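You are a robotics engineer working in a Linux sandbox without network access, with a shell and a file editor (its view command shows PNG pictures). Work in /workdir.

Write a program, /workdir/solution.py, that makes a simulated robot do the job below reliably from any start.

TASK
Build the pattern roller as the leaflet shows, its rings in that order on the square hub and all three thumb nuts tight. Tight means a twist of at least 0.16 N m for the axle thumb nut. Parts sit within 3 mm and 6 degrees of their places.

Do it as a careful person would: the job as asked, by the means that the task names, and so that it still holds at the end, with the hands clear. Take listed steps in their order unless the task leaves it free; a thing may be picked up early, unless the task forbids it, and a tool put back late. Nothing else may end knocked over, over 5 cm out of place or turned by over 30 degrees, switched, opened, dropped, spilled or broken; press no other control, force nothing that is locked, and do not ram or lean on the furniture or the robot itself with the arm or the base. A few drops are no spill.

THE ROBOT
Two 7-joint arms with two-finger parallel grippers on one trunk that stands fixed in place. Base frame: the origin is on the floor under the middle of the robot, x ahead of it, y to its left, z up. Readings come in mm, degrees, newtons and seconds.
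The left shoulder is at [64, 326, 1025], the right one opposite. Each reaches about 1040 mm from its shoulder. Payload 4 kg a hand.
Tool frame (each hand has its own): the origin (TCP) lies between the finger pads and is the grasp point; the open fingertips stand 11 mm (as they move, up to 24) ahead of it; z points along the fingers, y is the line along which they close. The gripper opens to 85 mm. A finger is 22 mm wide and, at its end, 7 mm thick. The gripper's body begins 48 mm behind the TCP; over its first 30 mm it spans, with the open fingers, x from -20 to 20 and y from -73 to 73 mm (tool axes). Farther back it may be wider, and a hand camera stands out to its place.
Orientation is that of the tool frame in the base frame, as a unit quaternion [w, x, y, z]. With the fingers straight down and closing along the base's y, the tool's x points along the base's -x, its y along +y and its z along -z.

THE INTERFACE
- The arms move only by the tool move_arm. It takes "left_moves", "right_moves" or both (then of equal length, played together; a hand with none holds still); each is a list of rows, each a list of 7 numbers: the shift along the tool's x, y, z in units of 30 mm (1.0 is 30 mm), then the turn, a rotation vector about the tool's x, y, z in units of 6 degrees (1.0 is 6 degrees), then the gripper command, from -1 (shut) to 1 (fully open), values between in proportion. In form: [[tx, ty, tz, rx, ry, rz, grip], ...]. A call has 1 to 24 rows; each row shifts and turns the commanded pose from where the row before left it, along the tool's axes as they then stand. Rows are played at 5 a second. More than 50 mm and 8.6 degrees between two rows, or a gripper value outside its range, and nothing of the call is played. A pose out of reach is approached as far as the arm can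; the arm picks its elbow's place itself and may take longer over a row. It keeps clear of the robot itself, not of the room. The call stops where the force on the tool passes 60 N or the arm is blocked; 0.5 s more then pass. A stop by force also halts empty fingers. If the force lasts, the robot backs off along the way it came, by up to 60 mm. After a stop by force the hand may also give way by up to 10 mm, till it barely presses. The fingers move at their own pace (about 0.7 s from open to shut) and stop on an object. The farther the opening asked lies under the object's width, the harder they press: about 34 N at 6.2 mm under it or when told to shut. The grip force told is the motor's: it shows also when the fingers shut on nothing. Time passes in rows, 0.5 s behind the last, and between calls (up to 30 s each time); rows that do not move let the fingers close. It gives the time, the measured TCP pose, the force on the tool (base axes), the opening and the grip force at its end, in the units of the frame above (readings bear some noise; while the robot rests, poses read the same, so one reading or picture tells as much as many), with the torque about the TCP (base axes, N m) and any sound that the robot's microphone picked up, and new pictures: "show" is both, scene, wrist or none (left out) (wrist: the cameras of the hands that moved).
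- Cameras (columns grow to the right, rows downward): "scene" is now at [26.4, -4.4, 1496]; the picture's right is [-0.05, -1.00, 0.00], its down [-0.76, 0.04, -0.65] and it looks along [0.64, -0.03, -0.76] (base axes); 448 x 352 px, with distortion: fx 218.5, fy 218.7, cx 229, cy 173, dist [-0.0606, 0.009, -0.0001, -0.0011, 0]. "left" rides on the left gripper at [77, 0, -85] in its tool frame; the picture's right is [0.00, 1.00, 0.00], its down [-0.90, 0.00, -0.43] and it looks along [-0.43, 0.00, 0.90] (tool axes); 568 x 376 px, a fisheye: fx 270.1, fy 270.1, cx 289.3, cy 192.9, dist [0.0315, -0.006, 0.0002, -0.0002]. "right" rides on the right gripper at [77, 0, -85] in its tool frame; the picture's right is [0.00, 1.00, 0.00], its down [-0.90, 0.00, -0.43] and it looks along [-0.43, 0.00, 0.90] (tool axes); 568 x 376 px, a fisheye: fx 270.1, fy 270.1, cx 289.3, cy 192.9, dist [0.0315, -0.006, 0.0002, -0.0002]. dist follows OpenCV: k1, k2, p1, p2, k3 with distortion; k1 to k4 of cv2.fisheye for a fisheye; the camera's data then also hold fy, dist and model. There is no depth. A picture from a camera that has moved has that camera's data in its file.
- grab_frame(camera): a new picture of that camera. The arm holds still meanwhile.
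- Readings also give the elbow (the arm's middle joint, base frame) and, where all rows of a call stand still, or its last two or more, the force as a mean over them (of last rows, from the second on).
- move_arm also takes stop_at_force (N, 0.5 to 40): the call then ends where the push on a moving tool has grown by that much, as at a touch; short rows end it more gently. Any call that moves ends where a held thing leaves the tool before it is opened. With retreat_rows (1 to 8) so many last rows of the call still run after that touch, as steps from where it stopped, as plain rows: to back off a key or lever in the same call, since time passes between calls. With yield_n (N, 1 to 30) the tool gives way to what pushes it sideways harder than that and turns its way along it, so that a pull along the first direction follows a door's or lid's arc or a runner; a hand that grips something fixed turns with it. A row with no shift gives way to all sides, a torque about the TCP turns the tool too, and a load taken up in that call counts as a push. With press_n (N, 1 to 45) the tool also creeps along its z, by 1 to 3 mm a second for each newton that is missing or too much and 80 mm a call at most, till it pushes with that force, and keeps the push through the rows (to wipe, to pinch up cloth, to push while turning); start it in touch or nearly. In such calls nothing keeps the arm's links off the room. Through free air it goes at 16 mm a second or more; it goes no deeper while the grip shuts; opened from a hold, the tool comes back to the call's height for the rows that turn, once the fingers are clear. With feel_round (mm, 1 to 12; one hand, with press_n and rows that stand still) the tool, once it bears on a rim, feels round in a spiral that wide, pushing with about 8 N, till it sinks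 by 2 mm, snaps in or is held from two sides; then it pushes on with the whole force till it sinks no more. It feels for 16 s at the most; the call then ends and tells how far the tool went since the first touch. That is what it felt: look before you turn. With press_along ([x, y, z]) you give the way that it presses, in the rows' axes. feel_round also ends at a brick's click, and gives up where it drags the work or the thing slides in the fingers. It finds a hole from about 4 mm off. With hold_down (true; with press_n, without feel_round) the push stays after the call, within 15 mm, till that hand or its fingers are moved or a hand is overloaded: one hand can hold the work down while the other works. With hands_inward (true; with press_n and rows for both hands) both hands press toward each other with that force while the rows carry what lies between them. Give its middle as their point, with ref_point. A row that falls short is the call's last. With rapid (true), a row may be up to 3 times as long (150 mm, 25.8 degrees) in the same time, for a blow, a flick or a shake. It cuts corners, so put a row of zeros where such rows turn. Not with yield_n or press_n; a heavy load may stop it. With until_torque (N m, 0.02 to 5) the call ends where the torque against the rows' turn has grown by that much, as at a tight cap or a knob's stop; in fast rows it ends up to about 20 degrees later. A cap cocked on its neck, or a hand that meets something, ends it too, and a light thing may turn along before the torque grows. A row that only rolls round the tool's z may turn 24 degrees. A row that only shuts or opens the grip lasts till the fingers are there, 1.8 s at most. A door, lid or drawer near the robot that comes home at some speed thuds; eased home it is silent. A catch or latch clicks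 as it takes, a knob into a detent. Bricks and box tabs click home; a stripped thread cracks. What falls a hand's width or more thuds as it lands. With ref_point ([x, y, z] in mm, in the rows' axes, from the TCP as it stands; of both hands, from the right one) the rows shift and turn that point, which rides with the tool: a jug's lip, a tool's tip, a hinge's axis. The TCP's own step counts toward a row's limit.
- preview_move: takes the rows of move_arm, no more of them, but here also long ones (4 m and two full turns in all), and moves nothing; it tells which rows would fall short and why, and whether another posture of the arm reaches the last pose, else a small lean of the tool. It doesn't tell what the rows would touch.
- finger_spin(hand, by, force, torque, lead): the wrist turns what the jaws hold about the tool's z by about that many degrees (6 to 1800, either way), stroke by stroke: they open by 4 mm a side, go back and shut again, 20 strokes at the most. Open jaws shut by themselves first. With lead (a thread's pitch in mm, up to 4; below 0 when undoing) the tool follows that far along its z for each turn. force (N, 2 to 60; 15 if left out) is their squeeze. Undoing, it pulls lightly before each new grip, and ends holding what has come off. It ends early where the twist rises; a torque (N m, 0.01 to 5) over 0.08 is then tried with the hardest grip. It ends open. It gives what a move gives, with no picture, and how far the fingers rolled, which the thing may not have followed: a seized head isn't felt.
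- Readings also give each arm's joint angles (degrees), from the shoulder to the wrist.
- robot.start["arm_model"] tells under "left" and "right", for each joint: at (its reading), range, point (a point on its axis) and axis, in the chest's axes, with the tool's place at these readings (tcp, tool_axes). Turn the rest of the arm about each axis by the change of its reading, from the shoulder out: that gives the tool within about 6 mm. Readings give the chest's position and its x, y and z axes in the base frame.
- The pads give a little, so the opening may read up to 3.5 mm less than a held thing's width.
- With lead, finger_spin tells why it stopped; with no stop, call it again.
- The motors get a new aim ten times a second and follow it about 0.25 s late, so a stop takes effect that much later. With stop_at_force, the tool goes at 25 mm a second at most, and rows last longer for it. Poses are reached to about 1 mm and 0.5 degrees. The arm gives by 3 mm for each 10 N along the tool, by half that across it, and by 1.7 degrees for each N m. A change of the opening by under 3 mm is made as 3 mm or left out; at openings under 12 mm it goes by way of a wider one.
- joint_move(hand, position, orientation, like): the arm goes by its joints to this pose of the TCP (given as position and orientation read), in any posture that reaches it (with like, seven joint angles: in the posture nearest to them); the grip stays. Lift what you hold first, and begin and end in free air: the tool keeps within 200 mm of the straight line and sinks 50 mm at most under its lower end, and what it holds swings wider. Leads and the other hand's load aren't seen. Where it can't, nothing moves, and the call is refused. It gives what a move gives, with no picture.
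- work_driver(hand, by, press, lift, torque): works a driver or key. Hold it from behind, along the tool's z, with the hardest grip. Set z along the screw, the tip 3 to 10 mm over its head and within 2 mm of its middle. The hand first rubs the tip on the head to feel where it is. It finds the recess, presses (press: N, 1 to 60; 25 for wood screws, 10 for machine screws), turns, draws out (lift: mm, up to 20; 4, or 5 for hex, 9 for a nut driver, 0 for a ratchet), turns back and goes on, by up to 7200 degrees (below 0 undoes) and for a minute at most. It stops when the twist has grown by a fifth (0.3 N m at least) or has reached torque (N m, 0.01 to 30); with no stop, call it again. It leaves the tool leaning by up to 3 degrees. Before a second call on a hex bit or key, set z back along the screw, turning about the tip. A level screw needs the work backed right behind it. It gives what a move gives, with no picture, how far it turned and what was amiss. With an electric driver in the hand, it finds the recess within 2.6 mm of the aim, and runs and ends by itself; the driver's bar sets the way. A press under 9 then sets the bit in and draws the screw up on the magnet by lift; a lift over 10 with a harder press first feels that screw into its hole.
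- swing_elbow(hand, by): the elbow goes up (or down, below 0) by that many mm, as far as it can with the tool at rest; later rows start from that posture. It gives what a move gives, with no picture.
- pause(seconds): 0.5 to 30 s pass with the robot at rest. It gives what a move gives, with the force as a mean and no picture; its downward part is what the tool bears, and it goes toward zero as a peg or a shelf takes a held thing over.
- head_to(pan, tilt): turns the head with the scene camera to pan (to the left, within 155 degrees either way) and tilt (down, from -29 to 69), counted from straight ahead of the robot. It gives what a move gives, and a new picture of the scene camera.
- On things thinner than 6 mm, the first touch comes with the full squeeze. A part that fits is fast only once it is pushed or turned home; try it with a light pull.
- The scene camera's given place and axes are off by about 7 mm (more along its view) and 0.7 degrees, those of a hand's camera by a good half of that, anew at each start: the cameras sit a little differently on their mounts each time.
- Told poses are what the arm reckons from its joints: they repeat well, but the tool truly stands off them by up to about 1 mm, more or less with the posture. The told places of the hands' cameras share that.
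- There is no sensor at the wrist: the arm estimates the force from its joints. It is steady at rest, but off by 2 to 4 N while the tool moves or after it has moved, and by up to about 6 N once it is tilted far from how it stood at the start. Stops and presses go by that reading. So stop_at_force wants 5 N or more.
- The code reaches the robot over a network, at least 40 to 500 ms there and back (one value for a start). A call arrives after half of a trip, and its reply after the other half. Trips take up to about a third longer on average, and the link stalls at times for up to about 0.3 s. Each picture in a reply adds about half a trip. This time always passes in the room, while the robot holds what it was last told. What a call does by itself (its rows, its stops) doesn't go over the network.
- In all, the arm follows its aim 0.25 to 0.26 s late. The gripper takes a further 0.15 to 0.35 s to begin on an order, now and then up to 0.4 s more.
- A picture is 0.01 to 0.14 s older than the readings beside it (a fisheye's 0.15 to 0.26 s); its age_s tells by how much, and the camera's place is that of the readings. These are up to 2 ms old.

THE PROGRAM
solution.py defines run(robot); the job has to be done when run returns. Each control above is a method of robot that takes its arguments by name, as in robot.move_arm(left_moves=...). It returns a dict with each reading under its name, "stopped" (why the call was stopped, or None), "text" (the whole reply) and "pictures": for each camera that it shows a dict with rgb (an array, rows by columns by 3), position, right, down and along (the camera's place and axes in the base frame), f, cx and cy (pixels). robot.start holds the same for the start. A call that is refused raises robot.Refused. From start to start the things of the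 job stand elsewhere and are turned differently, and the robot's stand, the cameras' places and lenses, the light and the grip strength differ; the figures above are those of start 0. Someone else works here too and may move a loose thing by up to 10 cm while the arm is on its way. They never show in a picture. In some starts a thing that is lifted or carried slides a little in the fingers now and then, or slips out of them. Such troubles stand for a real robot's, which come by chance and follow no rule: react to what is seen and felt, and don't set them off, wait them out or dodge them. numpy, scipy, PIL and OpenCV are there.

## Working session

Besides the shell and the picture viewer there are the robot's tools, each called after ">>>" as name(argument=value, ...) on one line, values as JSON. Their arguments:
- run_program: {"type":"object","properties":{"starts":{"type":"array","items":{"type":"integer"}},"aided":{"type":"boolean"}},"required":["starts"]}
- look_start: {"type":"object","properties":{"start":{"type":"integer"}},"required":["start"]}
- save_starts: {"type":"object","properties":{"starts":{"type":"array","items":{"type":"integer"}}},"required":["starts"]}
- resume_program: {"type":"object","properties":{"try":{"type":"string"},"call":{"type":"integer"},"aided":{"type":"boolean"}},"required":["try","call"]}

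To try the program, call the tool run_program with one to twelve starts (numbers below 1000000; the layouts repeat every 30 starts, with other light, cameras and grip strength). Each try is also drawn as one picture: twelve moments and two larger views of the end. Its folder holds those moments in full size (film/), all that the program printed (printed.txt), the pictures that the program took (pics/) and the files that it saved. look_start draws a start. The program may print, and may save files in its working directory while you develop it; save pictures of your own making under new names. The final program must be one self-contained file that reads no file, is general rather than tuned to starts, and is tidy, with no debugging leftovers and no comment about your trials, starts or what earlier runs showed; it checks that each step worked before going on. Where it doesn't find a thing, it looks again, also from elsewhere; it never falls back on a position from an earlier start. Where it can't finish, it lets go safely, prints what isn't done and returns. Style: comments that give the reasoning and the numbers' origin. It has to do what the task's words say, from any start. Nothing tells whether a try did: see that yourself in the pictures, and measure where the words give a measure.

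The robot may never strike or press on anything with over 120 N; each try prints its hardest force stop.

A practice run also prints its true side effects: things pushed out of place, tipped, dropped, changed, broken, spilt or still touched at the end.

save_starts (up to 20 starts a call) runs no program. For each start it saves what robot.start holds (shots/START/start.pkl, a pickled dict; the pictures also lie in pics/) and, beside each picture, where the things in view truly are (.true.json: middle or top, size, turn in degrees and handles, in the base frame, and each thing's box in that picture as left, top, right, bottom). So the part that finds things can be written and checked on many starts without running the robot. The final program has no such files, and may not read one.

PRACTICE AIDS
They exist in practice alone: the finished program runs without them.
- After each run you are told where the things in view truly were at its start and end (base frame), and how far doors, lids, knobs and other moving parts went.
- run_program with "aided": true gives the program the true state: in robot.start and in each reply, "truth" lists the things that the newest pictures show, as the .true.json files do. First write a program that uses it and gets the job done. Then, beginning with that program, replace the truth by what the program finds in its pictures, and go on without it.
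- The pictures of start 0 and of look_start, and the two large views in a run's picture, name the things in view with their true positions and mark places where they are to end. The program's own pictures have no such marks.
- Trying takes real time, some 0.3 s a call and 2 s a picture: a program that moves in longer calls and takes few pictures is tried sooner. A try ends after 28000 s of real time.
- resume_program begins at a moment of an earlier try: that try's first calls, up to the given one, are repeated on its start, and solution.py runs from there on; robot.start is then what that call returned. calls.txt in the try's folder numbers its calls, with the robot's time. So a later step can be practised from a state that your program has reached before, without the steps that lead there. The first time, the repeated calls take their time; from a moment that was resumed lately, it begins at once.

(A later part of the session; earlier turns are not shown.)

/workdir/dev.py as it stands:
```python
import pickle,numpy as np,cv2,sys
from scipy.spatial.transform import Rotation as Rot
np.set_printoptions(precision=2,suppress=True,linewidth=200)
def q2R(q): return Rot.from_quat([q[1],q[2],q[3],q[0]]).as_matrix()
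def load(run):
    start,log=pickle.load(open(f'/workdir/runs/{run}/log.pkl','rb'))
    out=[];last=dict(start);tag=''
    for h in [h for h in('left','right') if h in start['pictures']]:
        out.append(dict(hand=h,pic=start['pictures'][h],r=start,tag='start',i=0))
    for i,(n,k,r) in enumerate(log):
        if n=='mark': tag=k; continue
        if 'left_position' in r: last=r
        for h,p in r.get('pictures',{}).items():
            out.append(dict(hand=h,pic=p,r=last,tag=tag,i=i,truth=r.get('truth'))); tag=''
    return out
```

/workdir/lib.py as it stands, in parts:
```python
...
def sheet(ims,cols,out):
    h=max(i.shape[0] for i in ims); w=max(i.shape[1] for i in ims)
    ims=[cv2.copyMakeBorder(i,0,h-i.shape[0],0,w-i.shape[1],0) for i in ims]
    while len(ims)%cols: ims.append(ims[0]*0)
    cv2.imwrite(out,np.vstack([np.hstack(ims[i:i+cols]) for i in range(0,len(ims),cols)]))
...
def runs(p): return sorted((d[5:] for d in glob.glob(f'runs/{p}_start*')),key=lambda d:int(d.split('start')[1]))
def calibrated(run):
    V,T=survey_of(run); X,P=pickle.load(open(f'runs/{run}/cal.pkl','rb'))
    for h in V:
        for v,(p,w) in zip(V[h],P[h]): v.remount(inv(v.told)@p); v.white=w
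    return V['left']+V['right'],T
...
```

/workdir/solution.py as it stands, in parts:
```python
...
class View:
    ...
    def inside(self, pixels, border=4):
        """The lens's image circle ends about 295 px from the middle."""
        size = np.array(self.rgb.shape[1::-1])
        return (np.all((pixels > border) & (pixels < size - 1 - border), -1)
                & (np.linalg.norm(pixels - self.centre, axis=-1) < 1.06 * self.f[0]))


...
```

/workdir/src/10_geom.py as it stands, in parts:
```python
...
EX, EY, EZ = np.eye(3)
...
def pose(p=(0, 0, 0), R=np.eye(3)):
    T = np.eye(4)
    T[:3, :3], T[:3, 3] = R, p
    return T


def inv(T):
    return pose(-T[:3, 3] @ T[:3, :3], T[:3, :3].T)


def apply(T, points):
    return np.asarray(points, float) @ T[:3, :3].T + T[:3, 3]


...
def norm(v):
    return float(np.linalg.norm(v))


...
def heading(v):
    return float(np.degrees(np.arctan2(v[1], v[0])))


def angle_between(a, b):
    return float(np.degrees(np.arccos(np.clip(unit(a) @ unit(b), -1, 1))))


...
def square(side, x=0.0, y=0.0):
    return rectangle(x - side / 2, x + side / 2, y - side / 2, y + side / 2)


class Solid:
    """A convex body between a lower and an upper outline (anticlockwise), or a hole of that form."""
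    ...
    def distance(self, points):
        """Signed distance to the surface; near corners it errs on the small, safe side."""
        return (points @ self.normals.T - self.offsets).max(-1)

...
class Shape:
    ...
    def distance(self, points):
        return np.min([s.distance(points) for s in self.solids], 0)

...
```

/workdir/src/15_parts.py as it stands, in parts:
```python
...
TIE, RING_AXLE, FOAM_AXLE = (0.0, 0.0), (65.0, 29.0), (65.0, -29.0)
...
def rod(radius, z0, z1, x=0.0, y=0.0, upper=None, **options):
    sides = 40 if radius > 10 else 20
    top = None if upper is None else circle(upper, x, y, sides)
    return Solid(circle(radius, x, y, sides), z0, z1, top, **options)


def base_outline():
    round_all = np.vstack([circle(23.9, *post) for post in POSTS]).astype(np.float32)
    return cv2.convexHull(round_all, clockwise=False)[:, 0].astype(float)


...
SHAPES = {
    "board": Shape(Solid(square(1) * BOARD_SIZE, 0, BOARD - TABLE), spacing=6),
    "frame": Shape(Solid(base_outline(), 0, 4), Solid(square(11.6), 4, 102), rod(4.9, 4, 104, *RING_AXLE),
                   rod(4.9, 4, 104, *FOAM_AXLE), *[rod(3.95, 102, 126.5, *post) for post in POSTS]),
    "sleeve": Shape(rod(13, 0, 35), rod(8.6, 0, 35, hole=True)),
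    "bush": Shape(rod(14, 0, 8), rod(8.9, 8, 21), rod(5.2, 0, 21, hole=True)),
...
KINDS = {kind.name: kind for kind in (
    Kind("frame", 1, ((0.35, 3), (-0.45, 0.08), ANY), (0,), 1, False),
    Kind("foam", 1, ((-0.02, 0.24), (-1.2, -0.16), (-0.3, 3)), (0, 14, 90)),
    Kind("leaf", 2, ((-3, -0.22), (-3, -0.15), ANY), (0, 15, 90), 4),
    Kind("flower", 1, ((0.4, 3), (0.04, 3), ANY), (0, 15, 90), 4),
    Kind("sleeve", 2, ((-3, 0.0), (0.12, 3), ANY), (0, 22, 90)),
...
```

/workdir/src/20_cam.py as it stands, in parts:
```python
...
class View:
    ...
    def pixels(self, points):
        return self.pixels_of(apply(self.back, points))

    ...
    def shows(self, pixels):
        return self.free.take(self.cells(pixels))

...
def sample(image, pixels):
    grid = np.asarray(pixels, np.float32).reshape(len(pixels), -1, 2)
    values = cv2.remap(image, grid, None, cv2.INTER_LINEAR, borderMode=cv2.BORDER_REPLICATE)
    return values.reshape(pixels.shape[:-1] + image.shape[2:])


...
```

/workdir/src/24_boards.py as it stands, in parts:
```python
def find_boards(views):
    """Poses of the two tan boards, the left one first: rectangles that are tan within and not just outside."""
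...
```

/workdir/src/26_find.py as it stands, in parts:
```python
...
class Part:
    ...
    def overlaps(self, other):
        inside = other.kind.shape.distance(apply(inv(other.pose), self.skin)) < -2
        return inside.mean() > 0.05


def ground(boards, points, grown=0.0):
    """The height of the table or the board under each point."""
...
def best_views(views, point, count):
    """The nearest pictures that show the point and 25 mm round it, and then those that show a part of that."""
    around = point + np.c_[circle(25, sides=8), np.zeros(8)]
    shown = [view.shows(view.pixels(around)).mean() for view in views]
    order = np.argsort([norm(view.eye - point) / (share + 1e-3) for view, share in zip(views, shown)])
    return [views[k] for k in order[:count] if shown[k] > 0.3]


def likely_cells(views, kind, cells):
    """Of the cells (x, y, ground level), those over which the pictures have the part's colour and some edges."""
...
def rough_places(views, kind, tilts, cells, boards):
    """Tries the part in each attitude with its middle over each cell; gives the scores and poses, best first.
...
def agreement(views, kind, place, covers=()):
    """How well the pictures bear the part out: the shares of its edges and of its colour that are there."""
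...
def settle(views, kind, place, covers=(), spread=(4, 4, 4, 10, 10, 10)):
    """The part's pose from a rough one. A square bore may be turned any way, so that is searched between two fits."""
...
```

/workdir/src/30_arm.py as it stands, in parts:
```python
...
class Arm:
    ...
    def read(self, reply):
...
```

View /workdir/v/s.png

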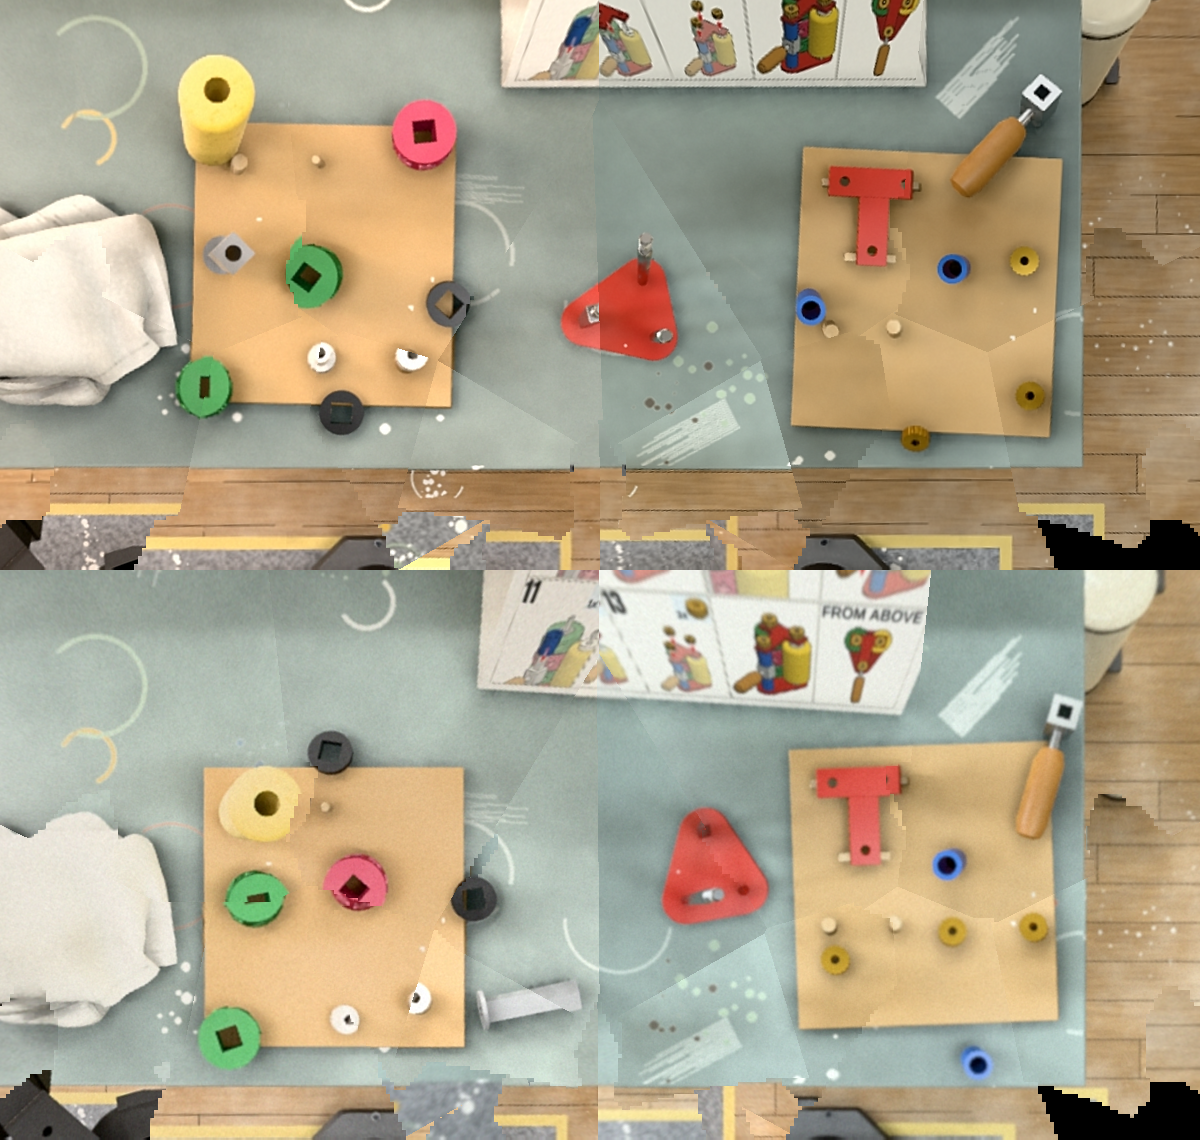

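```bash
cd /workdir && python3 - <<'E'
import re
s=open('src/15_parts.py').read()
s=s.replace('Solid(base_outline(), 0, 4), Solid(square(11.6), 4, 102), rod(4.9, 4, 104, *RING_AXLE),\n                   rod(4.9, 4, 104, *FOAM_AXLE)','Solid(base_outline(), 0, 5), Solid(square(11.6), 5, 102), rod(4.9, 5, 104, *RING_AXLE),\n                   rod(4.9, 5, 104, *FOAM_AXLE)')
open('src/15_parts.py','w').write(s)
E
cat >> src/26_find.py <<'E'


def table_cells(boards, middle=(730, 0), reach=(260, 640)):
    """Places 4 mm apart where a part may lie, each with the level of the ground there."""
    x, y = (np.arange(m - r, m + r + 1, 4.0) for m, r in zip(middle, reach))
    cells = np.dstack(np.meshgrid(x, y, [0.0])).reshape(-1, 3)
    cells[:, 2] = ground(boards, cells)
    return cells


def covers_of(parts, point):
    """The parts that stand near enough to the point to hide something there."""
    return [(part.kind.shape, part.pose) for part in parts if norm(part.middle - point) < part.kind.shape.radius + 90]


def judged(views, kind, place, others, **options):
    """The part fitted near a rough pose, with a score from 0 to 1."""
    middle = apply(place, kind.shape.middle)
    views, covers = best_views(views, middle, 4), covers_of(others, middle)
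    place = settle(views, kind, place, covers, **options)
    edges, colour = agreement(views, kind, place, covers)
    part = Part(kind, place, edges * min(1.0, 0.4 + colour))
    part.dbg = edges, colour
    return part


def find_kind(views, kind, count, cells, boards, others):
    """Up to so many parts of one kind, beside the others that are known. Upright ones are sought first."""
    found, candidates = [], []
    cells = likely_cells(views, kind, cells)
    for tilt in kind.tilts:
        for part in others + found:
            cells = cells[part.kind.shape.distance(apply(inv(part.pose), cells + 4 * EZ)) > 6]
        tried = []
        for _, place in rough_places(views, kind, [tilt], cells, boards):
            middle = apply(place, kind.shape.middle)
            if len(tried) < count + 3 and all(norm(middle - other) > 12 for other in tried):
                tried.append(middle)
                candidates.append(judged(views, kind, place, others))
        found = []
        for part in sorted(candidates, key=lambda part: -part.score):
            if not any(part.overlaps(other) or other.overlaps(part) for other in others + found):
                found.append(part)
        rest = found[count:count + 1]
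        found = [part for part in found if part.score > SURE][:count]
        if len(found) == count and found[-1].score > 0.66:
            break
    find_kind.rest = rest
    return found


SURE = 0.3
E
cat > fnd.py <<'E'
from lib import *
import time
for run in runs(sys.argv[1])[int(sys.argv[2])::2]:
    V,T=calibrated(run); B=[b for b,_ in find_boards(V)]
    g=table_cells(B); parts=[]; t0=time.time(); out=run
    for kind in KINDS.values():
        t=time.time(); F=find_kind(V,kind,kind.count,g,B,parts); parts+=F
        out+=f" | {kind.name} {time.time()-t:.0f}s"
        for p in F+find_kind.rest:
            d=min([(norm(p.middle-x['centre']),angle_between(p.pose[:3,2],EZ)-x['tilt']) for x in T if x['kind']==kind.name]+[(999,0)])
            out+=f" {p.score*100:.0f}" if p in F else f" ({p.score*100:.0f})"
            if p in F and (d[0]>2.5 or abs(d[1])>4 and abs(abs(d[1])-180)>4): out+=f"!d{d[0]:.0f}t{d[1]:.0f}"
    print(out,f'{time.time()-t0:.0f}s',flush=True)
    pickle.dump((B,[(p.kind.name,p.pose,p.score) for p in parts]),open(f'runs/{run}/parts.pkl','wb'))
E
export OMP_NUM_THREADS=1; (python3 fnd.py 010 0 > a.txt 2>&1 & python3 fnd.py 010 1 > b.txt 2>&1; wait); cat a.txt b.txt
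```

```text
010_start1 | frame 4s 78 (45) | foam 1s 75 (28) | leaf 1s 92 88 | flower 1s 90 | sleeve 1s 77 73 (14) | plate 2s 77 (44) | handle 6s 74 (20) | nut 4s 77 76 51!d196t8 (36) | spacer 2s 89 88 (44) | bush 6s 48!d4t-14 42!d3t-158 (42) | hub 2s 90 (42) 30s
010_start5 | frame 4s 74 (46) | foam 1s 75 (25) | leaf 1s 91 83 | flower 1s 89 | sleeve 0s 74 73!d3t2 (16) | plate 2s 80 (48) | handle 2s 69!d3t1 (19) | nut 0s 79!d3t2 76 74!d82t3 (30) | spacer 1s 92 78 (29) | bush 6s 62 46!d11t-60 (44) | hub 17s 70 (43) 34s
010_start9 | frame 4s 76 (40) | foam 1s 79 (23) | leaf 1s 87 78 | flower 1s 88 | sleeve 1s 40!d16t-66 39!d6t-87 (30) | plate 2s 74 (44) | handle 3s 70 | nut 0s 80 75!d174t3 67 (28) | spacer 1s 85 83 (37) | bush 6s 66 38!d4t-148 (38) | hub 2s 85 (47) 22s
010_start13 | frame 3s 79 (44) | foam 1s 82 (22) | leaf 1s 90 84 | flower 1s 78 | sleeve 1s 77 44!d2t-63 (25) | plate 2s 82 (49) | handle 2s 71 (29) | nut 1s 82 74 72!d196t6 (23) | spacer 1s 89 80 (32) | bush 6s 78 41!d332t-5 (39) | hub 2s 81 (48) 19s
010_start19 | frame 3s 81 (46) | foam 1s 77 (21) | leaf 1s 90 89 | flower 1s 91 | sleeve 1s 87 43!d9t4 (23) | plate 2s 84 (52) | handle 3s 75 (22) | nut 1s 81 81 77 (29) | spacer 1s 92 89 (21) | bush 5s 72 57!d4t-33 (46) | hub 15s 85 (44) 32s
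010_start28 | frame 3s 82!d3t0 (45) | foam 1s 70 (23) | leaf 1s 91 83 | flower 1s 93 | sleeve 0s 89 87 (13) | plate 2s 84 (47) | handle 2s 72!d3t0 | nut 1s 85!d106t1 85 81 (27) | spacer 1s 81 68 (55) | bush 7s 71 68 (44) | hub 2s 75 (46) 20s
010_start2 | frame 6s 84 (47) | foam 1s 78 (27) | leaf 1s 92 86 | flower 1s 92 | sleeve 1s 92 91 (13) | plate 2s 85 (51) | handle 7s 69 (23) | nut 4s 82 82!d135t1 51!d4t-38 (43) | spacer 2s 90 82 (43) | bush 6s 76 75 (51) | hub 2s 85 (50) 33s
010_start8 | frame 3s 64 (40) | foam 1s 70 (22) | leaf 1s 90 63 (27) | flower 1s 76 | sleeve 1s 77 42!d15t11 (13) | plate 2s 83 (37) | handle 6s 60 (19) | nut 2s 77!d270t-32 70!d1t7 59!d6t-9 (43) | spacer 1s 73 68!d3t1 (29) | bush 6s 69!d3t4 63!d1t-8 (46) | hub 2s 73 (43) 26s
010_start11 | frame 3s 68 (42) | foam 1s 76 (22) | leaf 1s 91 77 | flower 1s 93 | sleeve 1s 81 78 (13) | plate 2s 76 (44) | handle 9s 66 (31) | nut 1s 81 78!d77t2 75 (31) | spacer 1s 91 89 (39) | bush 5s 66!d2t-7 65 (50) | hub 2s 86 (43) 26s
010_start14 | frame 3s 61 (40) | foam 1s 66 (28) | leaf 1s 80 79 | flower 1s 92 | sleeve 0s 75 70!d2t5 | plate 1s 76 (43) | handle 7s 72 (23) | nut 3s 85!d81t1 82 52!d16t-12 (38) | spacer 1s 81 67!d4t11 (47) | bush 5s 71 50!d256t-50 (45) | hub 2s 88!d3t0 (41) 25s
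010_start23 | frame 3s 81 (43) | foam 1s 76 (28) | leaf 1s 91 86 | flower 1s 92 | sleeve 0s 80 76 (15) | plate 2s 84 (47) | handle 6s 66 (19) | nut 2s 79!d3t3 77 57!d59t14 (33) | spacer 1s 92 90 (38) | bush 6s 75 55!d5t-37 (47) | hub 2s 84 (43) 24s
010_start29 | frame 3s 71 (41) | foam 1s 71!d3t0 (24) | leaf 1s 80 78 | flower 1s 92 | sleeve 1s 81 46!d14t-67 (32) | plate 2s 73 (47) | handle 3s 74 (21) | nut 3s 79 77!d135t-42 53!d6t-37 (38) | spacer 1s 91 73 (38) | bush 6s 66!d1t5 48!d404t-12 (47) | hub 2s 92 (42) 22s
```

```bash
cd /workdir && python3 - <<'E'
s=open('src/26_find.py').read()
a=s.index('def find_kind')
s=s[:a]+'''def find_kind(views, kind, count, cells, boards, others):
    """Up to so many parts of one kind, beside the others that are known. Upright ones are sought first."""
    found, candidates = [], []
    cells = likely_cells(views, kind, cells)
    for tilt in kind.tilts:
        sure = [part for part in found if part.score > SURE]
        if len(sure) >= count:
            break
        for part in others + sure:
            cells = cells[part.kind.shape.distance(apply(inv(part.pose), cells + 4 * EZ)) > 6]
        # Each promising spot gets its three best attitudes fitted.
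        spots = []
        for _, place in rough_places(views, kind, [tilt], cells, boards)[:40]:
            middle = apply(place, kind.shape.middle)
            near = [spot for spot in spots if norm(middle - spot[0]) < 15]
            if not near and len(spots) < count - len(sure) + 2:
                spots.append([middle, place])
            elif near and len(near[0]) < (4 if tilt % 180 and len(spots) < 3 else 2):
                near[0].append(place)
        candidates += [judged(views, kind, place, others + sure) for spot in spots for place in spot[1:]]
        found = []
        for part in sorted(candidates, key=lambda part: -part.score):
            if not any(part.overlaps(other) or other.overlaps(part) for other in others + found):
                found.append(part)
    find_kind.rest = found[count:count + 1]
    return [part for part in found if part.score > DOUBTFUL][:count]


SURE, DOUBTFUL = 0.68, 0.3
'''
open('src/26_find.py','w').write(s)
E
sed -i 's/d\[0\]>2.5 or abs(d\[1\])>4 and/d[0]>3.2 or abs(d[1])>5 and/; s/{kind.name} {time.time()-t:.0f}s/{kind.name[:3]}/' fnd.py
export OMP_NUM_THREADS=1; (python3 fnd.py 010 0 > a.txt 2>&1 & python3 fnd.py 010 1 > b.txt 2>&1; wait); cat a.txt b.txt
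```

```text
010_start1 | fra 78 (45) | foa 75 (25) | lea 92 88 | flo 90 | sle 77 73 (12) | pla 77 (44) | han 74 | nut 77 76 72!d195t39 (72) | spa 89 88 (38) | bus 79 70 (42) | hub 90 (42) 29s
010_start5 | fra 74 (46) | foa 75 (25) | lea 91 83 | flo 89 | sle 74 73 (16) | pla 80 (48) | han 69 | nut 79 76 74!d82t3 (30) | spa 92 78 (29) | bus 69 62 (32) | hub 70 (45) 34s
010_start9 | fra 76 (40) | foa 79 (23) | lea 87 78 | flo 88 | sle 80 78 (78) | pla 74 (44) | han 70 (27) | nut 80 75!d174t3 68!d4t6 (68) | spa 85 83 (20) | bus 69 66 (63) | hub 85 (40) 19s
010_start13 | fra 79 (44) | foa 82 (20) | lea 90 84 | flo 78 | sle 77 74 (74) | pla 82 (49) | han 71 (29) | nut 82 74 72!d196t6 (23) | spa 89 80 (25) | bus 78 74 (33) | hub 81 (48) 17s
010_start19 | fra 81 (46) | foa 77 (21) | lea 90 89 | flo 91 | sle 87 80 (80) | pla 84 (52) | han 75 (22) | nut 81 81 77 (29) | spa 92 89 (21) | bus 76 72 (45) | hub 85 (85) 28s
010_start28 | fra 82 (45) | foa 70 (22) | lea 91 83 | flo 93 | sle 89 87 (13) | pla 84 (47) | han 72 | nut 85!d106t1 85 81 (27) | spa 81 68 (67) | bus 72 68 (67) | hub 75 (45) 18s
010_start2 | fra 84 (47) | foa 78 (27) | lea 92 86 | flo 92 | sle 92 91 (13) | pla 85 (51) | han 69 (23) | nut 82 82!d135t1 70!d3t8 (66) | spa 90 82 (43) | bus 76 75 (44) | hub 85 (44) 26s
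010_start8 | fra 64 (40) | foa 70 (70) | lea 90 63 (63) | flo 76 | sle 77 72 (72) | pla 83 (21) | han 60 (57) | nut 77!d270t-32 70!d1t7 67 (32) | spa 73 68 (68) | bus 69 63!d1t-8 (41) | hub 73 (35) 29s
010_start11 | fra 68 (42) | foa 76 (22) | lea 91 77 | flo 93 | sle 81 78 (13) | pla 76 | han 66 (55) | nut 81 78!d77t2 75 (29) | spa 91 89 (28) | bus 66!d2t-7 65 (65) | hub 86 (39) 23s
010_start14 | fra 61 (40) | foa 67 (66) | lea 80 79 | flo 92 | sle 75 70!d2t5 | pla 76 (43) | han 72 (23) | nut 85!d81t1 82 68 (29) | spa 81 67!d4t11 (47) | bus 73 71 (51) | hub 88 (41) 24s
010_start23 | fra 81 (43) | foa 76 (28) | lea 91 86 | flo 92 | sle 80 76 (15) | pla 84 (47) | han 66 (56) | nut 79 77 75!d57t41 (31) | spa 92 90 (37) | bus 75 74 (37) | hub 84 (43) 21s
010_start29 | fra 71 (41) | foa 71 (23) | lea 80 78 | flo 92 | sle 81 76 (76) | pla 73 (47) | han 74 (21) | nut 79 77!d135t-42 65 (64) | spa 91 73 (38) | bus 66 66!d2t-7 (48) | hub 92 (41) 18s
```

```bash
cd /workdir && python3 - <<'E'
s=open('src/26_find.py').read()
s=s.replace('''        inside = other.kind.shape.distance(apply(inv(other.pose), self.skin)) < -2
        return inside.mean() > 0.05''','''        inside = other.kind.shape.distance(apply(inv(other.pose) @ self.pose, self.kind.shape.core)) < 0
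        return inside.mean() > 0.15''')
open('src/26_find.py','w').write(s)
E
cat > brd.py <<'E'
from lib import *
S=[[],[]]
for r in runs('010'):
    V,T=calibrated(r); B,P=pickle.load(open(f'runs/{r}/parts.pkl','rb'))
    for k,b in enumerate(B):
        x,y=np.meshgrid(np.arange(150,-150,-.5),np.arange(140,-140,-.5),indexing='ij')
        pts=apply(b,np.dstack([x,y,x*0+float(sys.argv[1])-740]))
        for v in V:
            px=v.pixels(pts); ok=v.shows(px)&(np.linalg.norm(pts-v.eye,axis=2)<350)
            if ok.mean()>.1: im=sample(v.rgb,px)/np.exp(v.white[2]+np.array([v.white[0],0,v.white[1]]))*150; im[~ok]=np.nan; S[k].append(im.astype(np.float32))
    print(r,[ (n,np.round(apply(inv(B[0 if n=='bush' else 1])@p,[0,0,0]),1).tolist(), round(heading((inv(B[1])@p)[:3,0]))) for n,p,s in P if n=='plate' or n=='bush' and p[2,2]<0])
sheet([np.nan_to_num(np.nanmedian(np.array(s),0))[...,::-1].clip(0,255).astype(np.uint8) for s in S],2,'v/s.png')
E
rm -f v/s.png; OMP_NUM_THREADS=1 python3 brd.py 760 2>&1 | grep -v Warn
```

```text
010_start1 [('plate', [38.5, 60.1, 15.3], 0), ('bush', [-95.5, -85.6, 30.2], 1)]
010_start2 [('plate', [38.3, 59.7, 15.8], 0), ('bush', [-95.0, -85.1, 31.1], 0)]
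010_start5 [('plate', [39.1, 59.8, 15.7], 0), ('bush', [-94.9, -85.5, 29.8], -3)]
010_start8 [('plate', [39.7, 59.4, 15.8], 0), ('bush', [-94.7, -84.4, 31.2], 3)]
010_start9 [('plate', [39.4, 58.9, 15.6], 0), ('bush', [-95.2, -84.5, 29.7], -3)]
010_start11 [('plate', [39.5, 59.9, 14.9], 0), ('bush', [-93.7, -84.0, 29.9], 2)]
010_start13 [('plate', [39.5, 59.7, 15.8], 0), ('bush', [-94.8, -85.0, 29.6], 0)]
010_start14 [('plate', [40.1, 59.7, 15.8], 0), ('bush', [-91.7, -84.3, 30.8], -8)]
010_start19 [('plate', [39.5, 59.6, 15.9], 0), ('bush', [-94.7, -84.8, 31.0], -3)]
010_start23 [('plate', [39.8, 59.8, 15.8], 0), ('bush', [-95.5, -85.1, 31.0], 4)]
010_start28 [('plate', [39.1, 59.8, 15.9], 0), ('bush', [-96.2, -85.0, 31.1], 6)]
010_start29 [('plate', [39.2, 60.0, 16.1], 0), ('bush', [-93.6, -84.3, 29.5], -1)]
```

View /workdir/v/s.png

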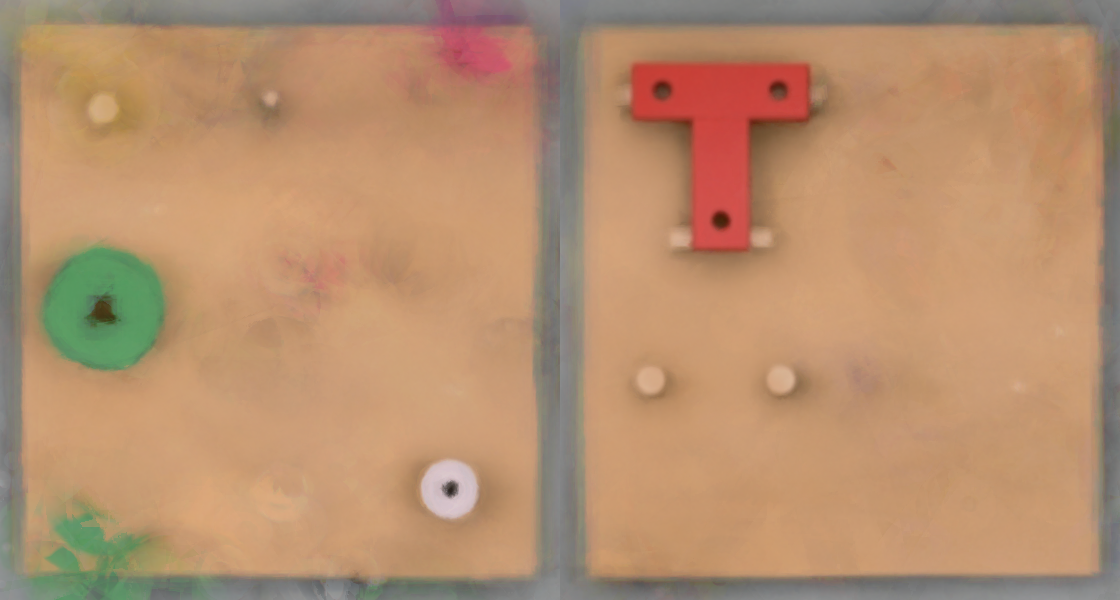

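```bash
cd /workdir && cat > cup.py <<'E'
from lib import *
ims=[]
for r in ['010_start2','010_start19']:
    V,T=calibrated(r); B,P=pickle.load(open(f'runs/{r}/parts.pkl','rb'))
    for n,p,s in P:
        if n=='bush' and p[2,2]<0 or n=='nut' and r=='010_start2':
            m=apply(p,SHAPES[n].middle)
            c=[v for v in V if v.shows(v.pixels(m[None]))[0] and norm(v.eye-m)<480]
            c.sort(key=lambda v:angle_between(v.eye-m,EZ))
            for v in c[-2:]:
                x,y=v.pixels(m).astype(int); 
                ims.append(cv2.resize(v.rgb[max(y-22,0):y+22,max(x-22,0):x+22,::-1].astype(np.uint8),(220,220),interpolation=cv2.INTER_CUBIC))
sheet(ims,5,'v/s.png')
E
rm -f v/s.png; OMP_NUM_THREADS=1 python3 cup.py
```

```text
(no output)
```

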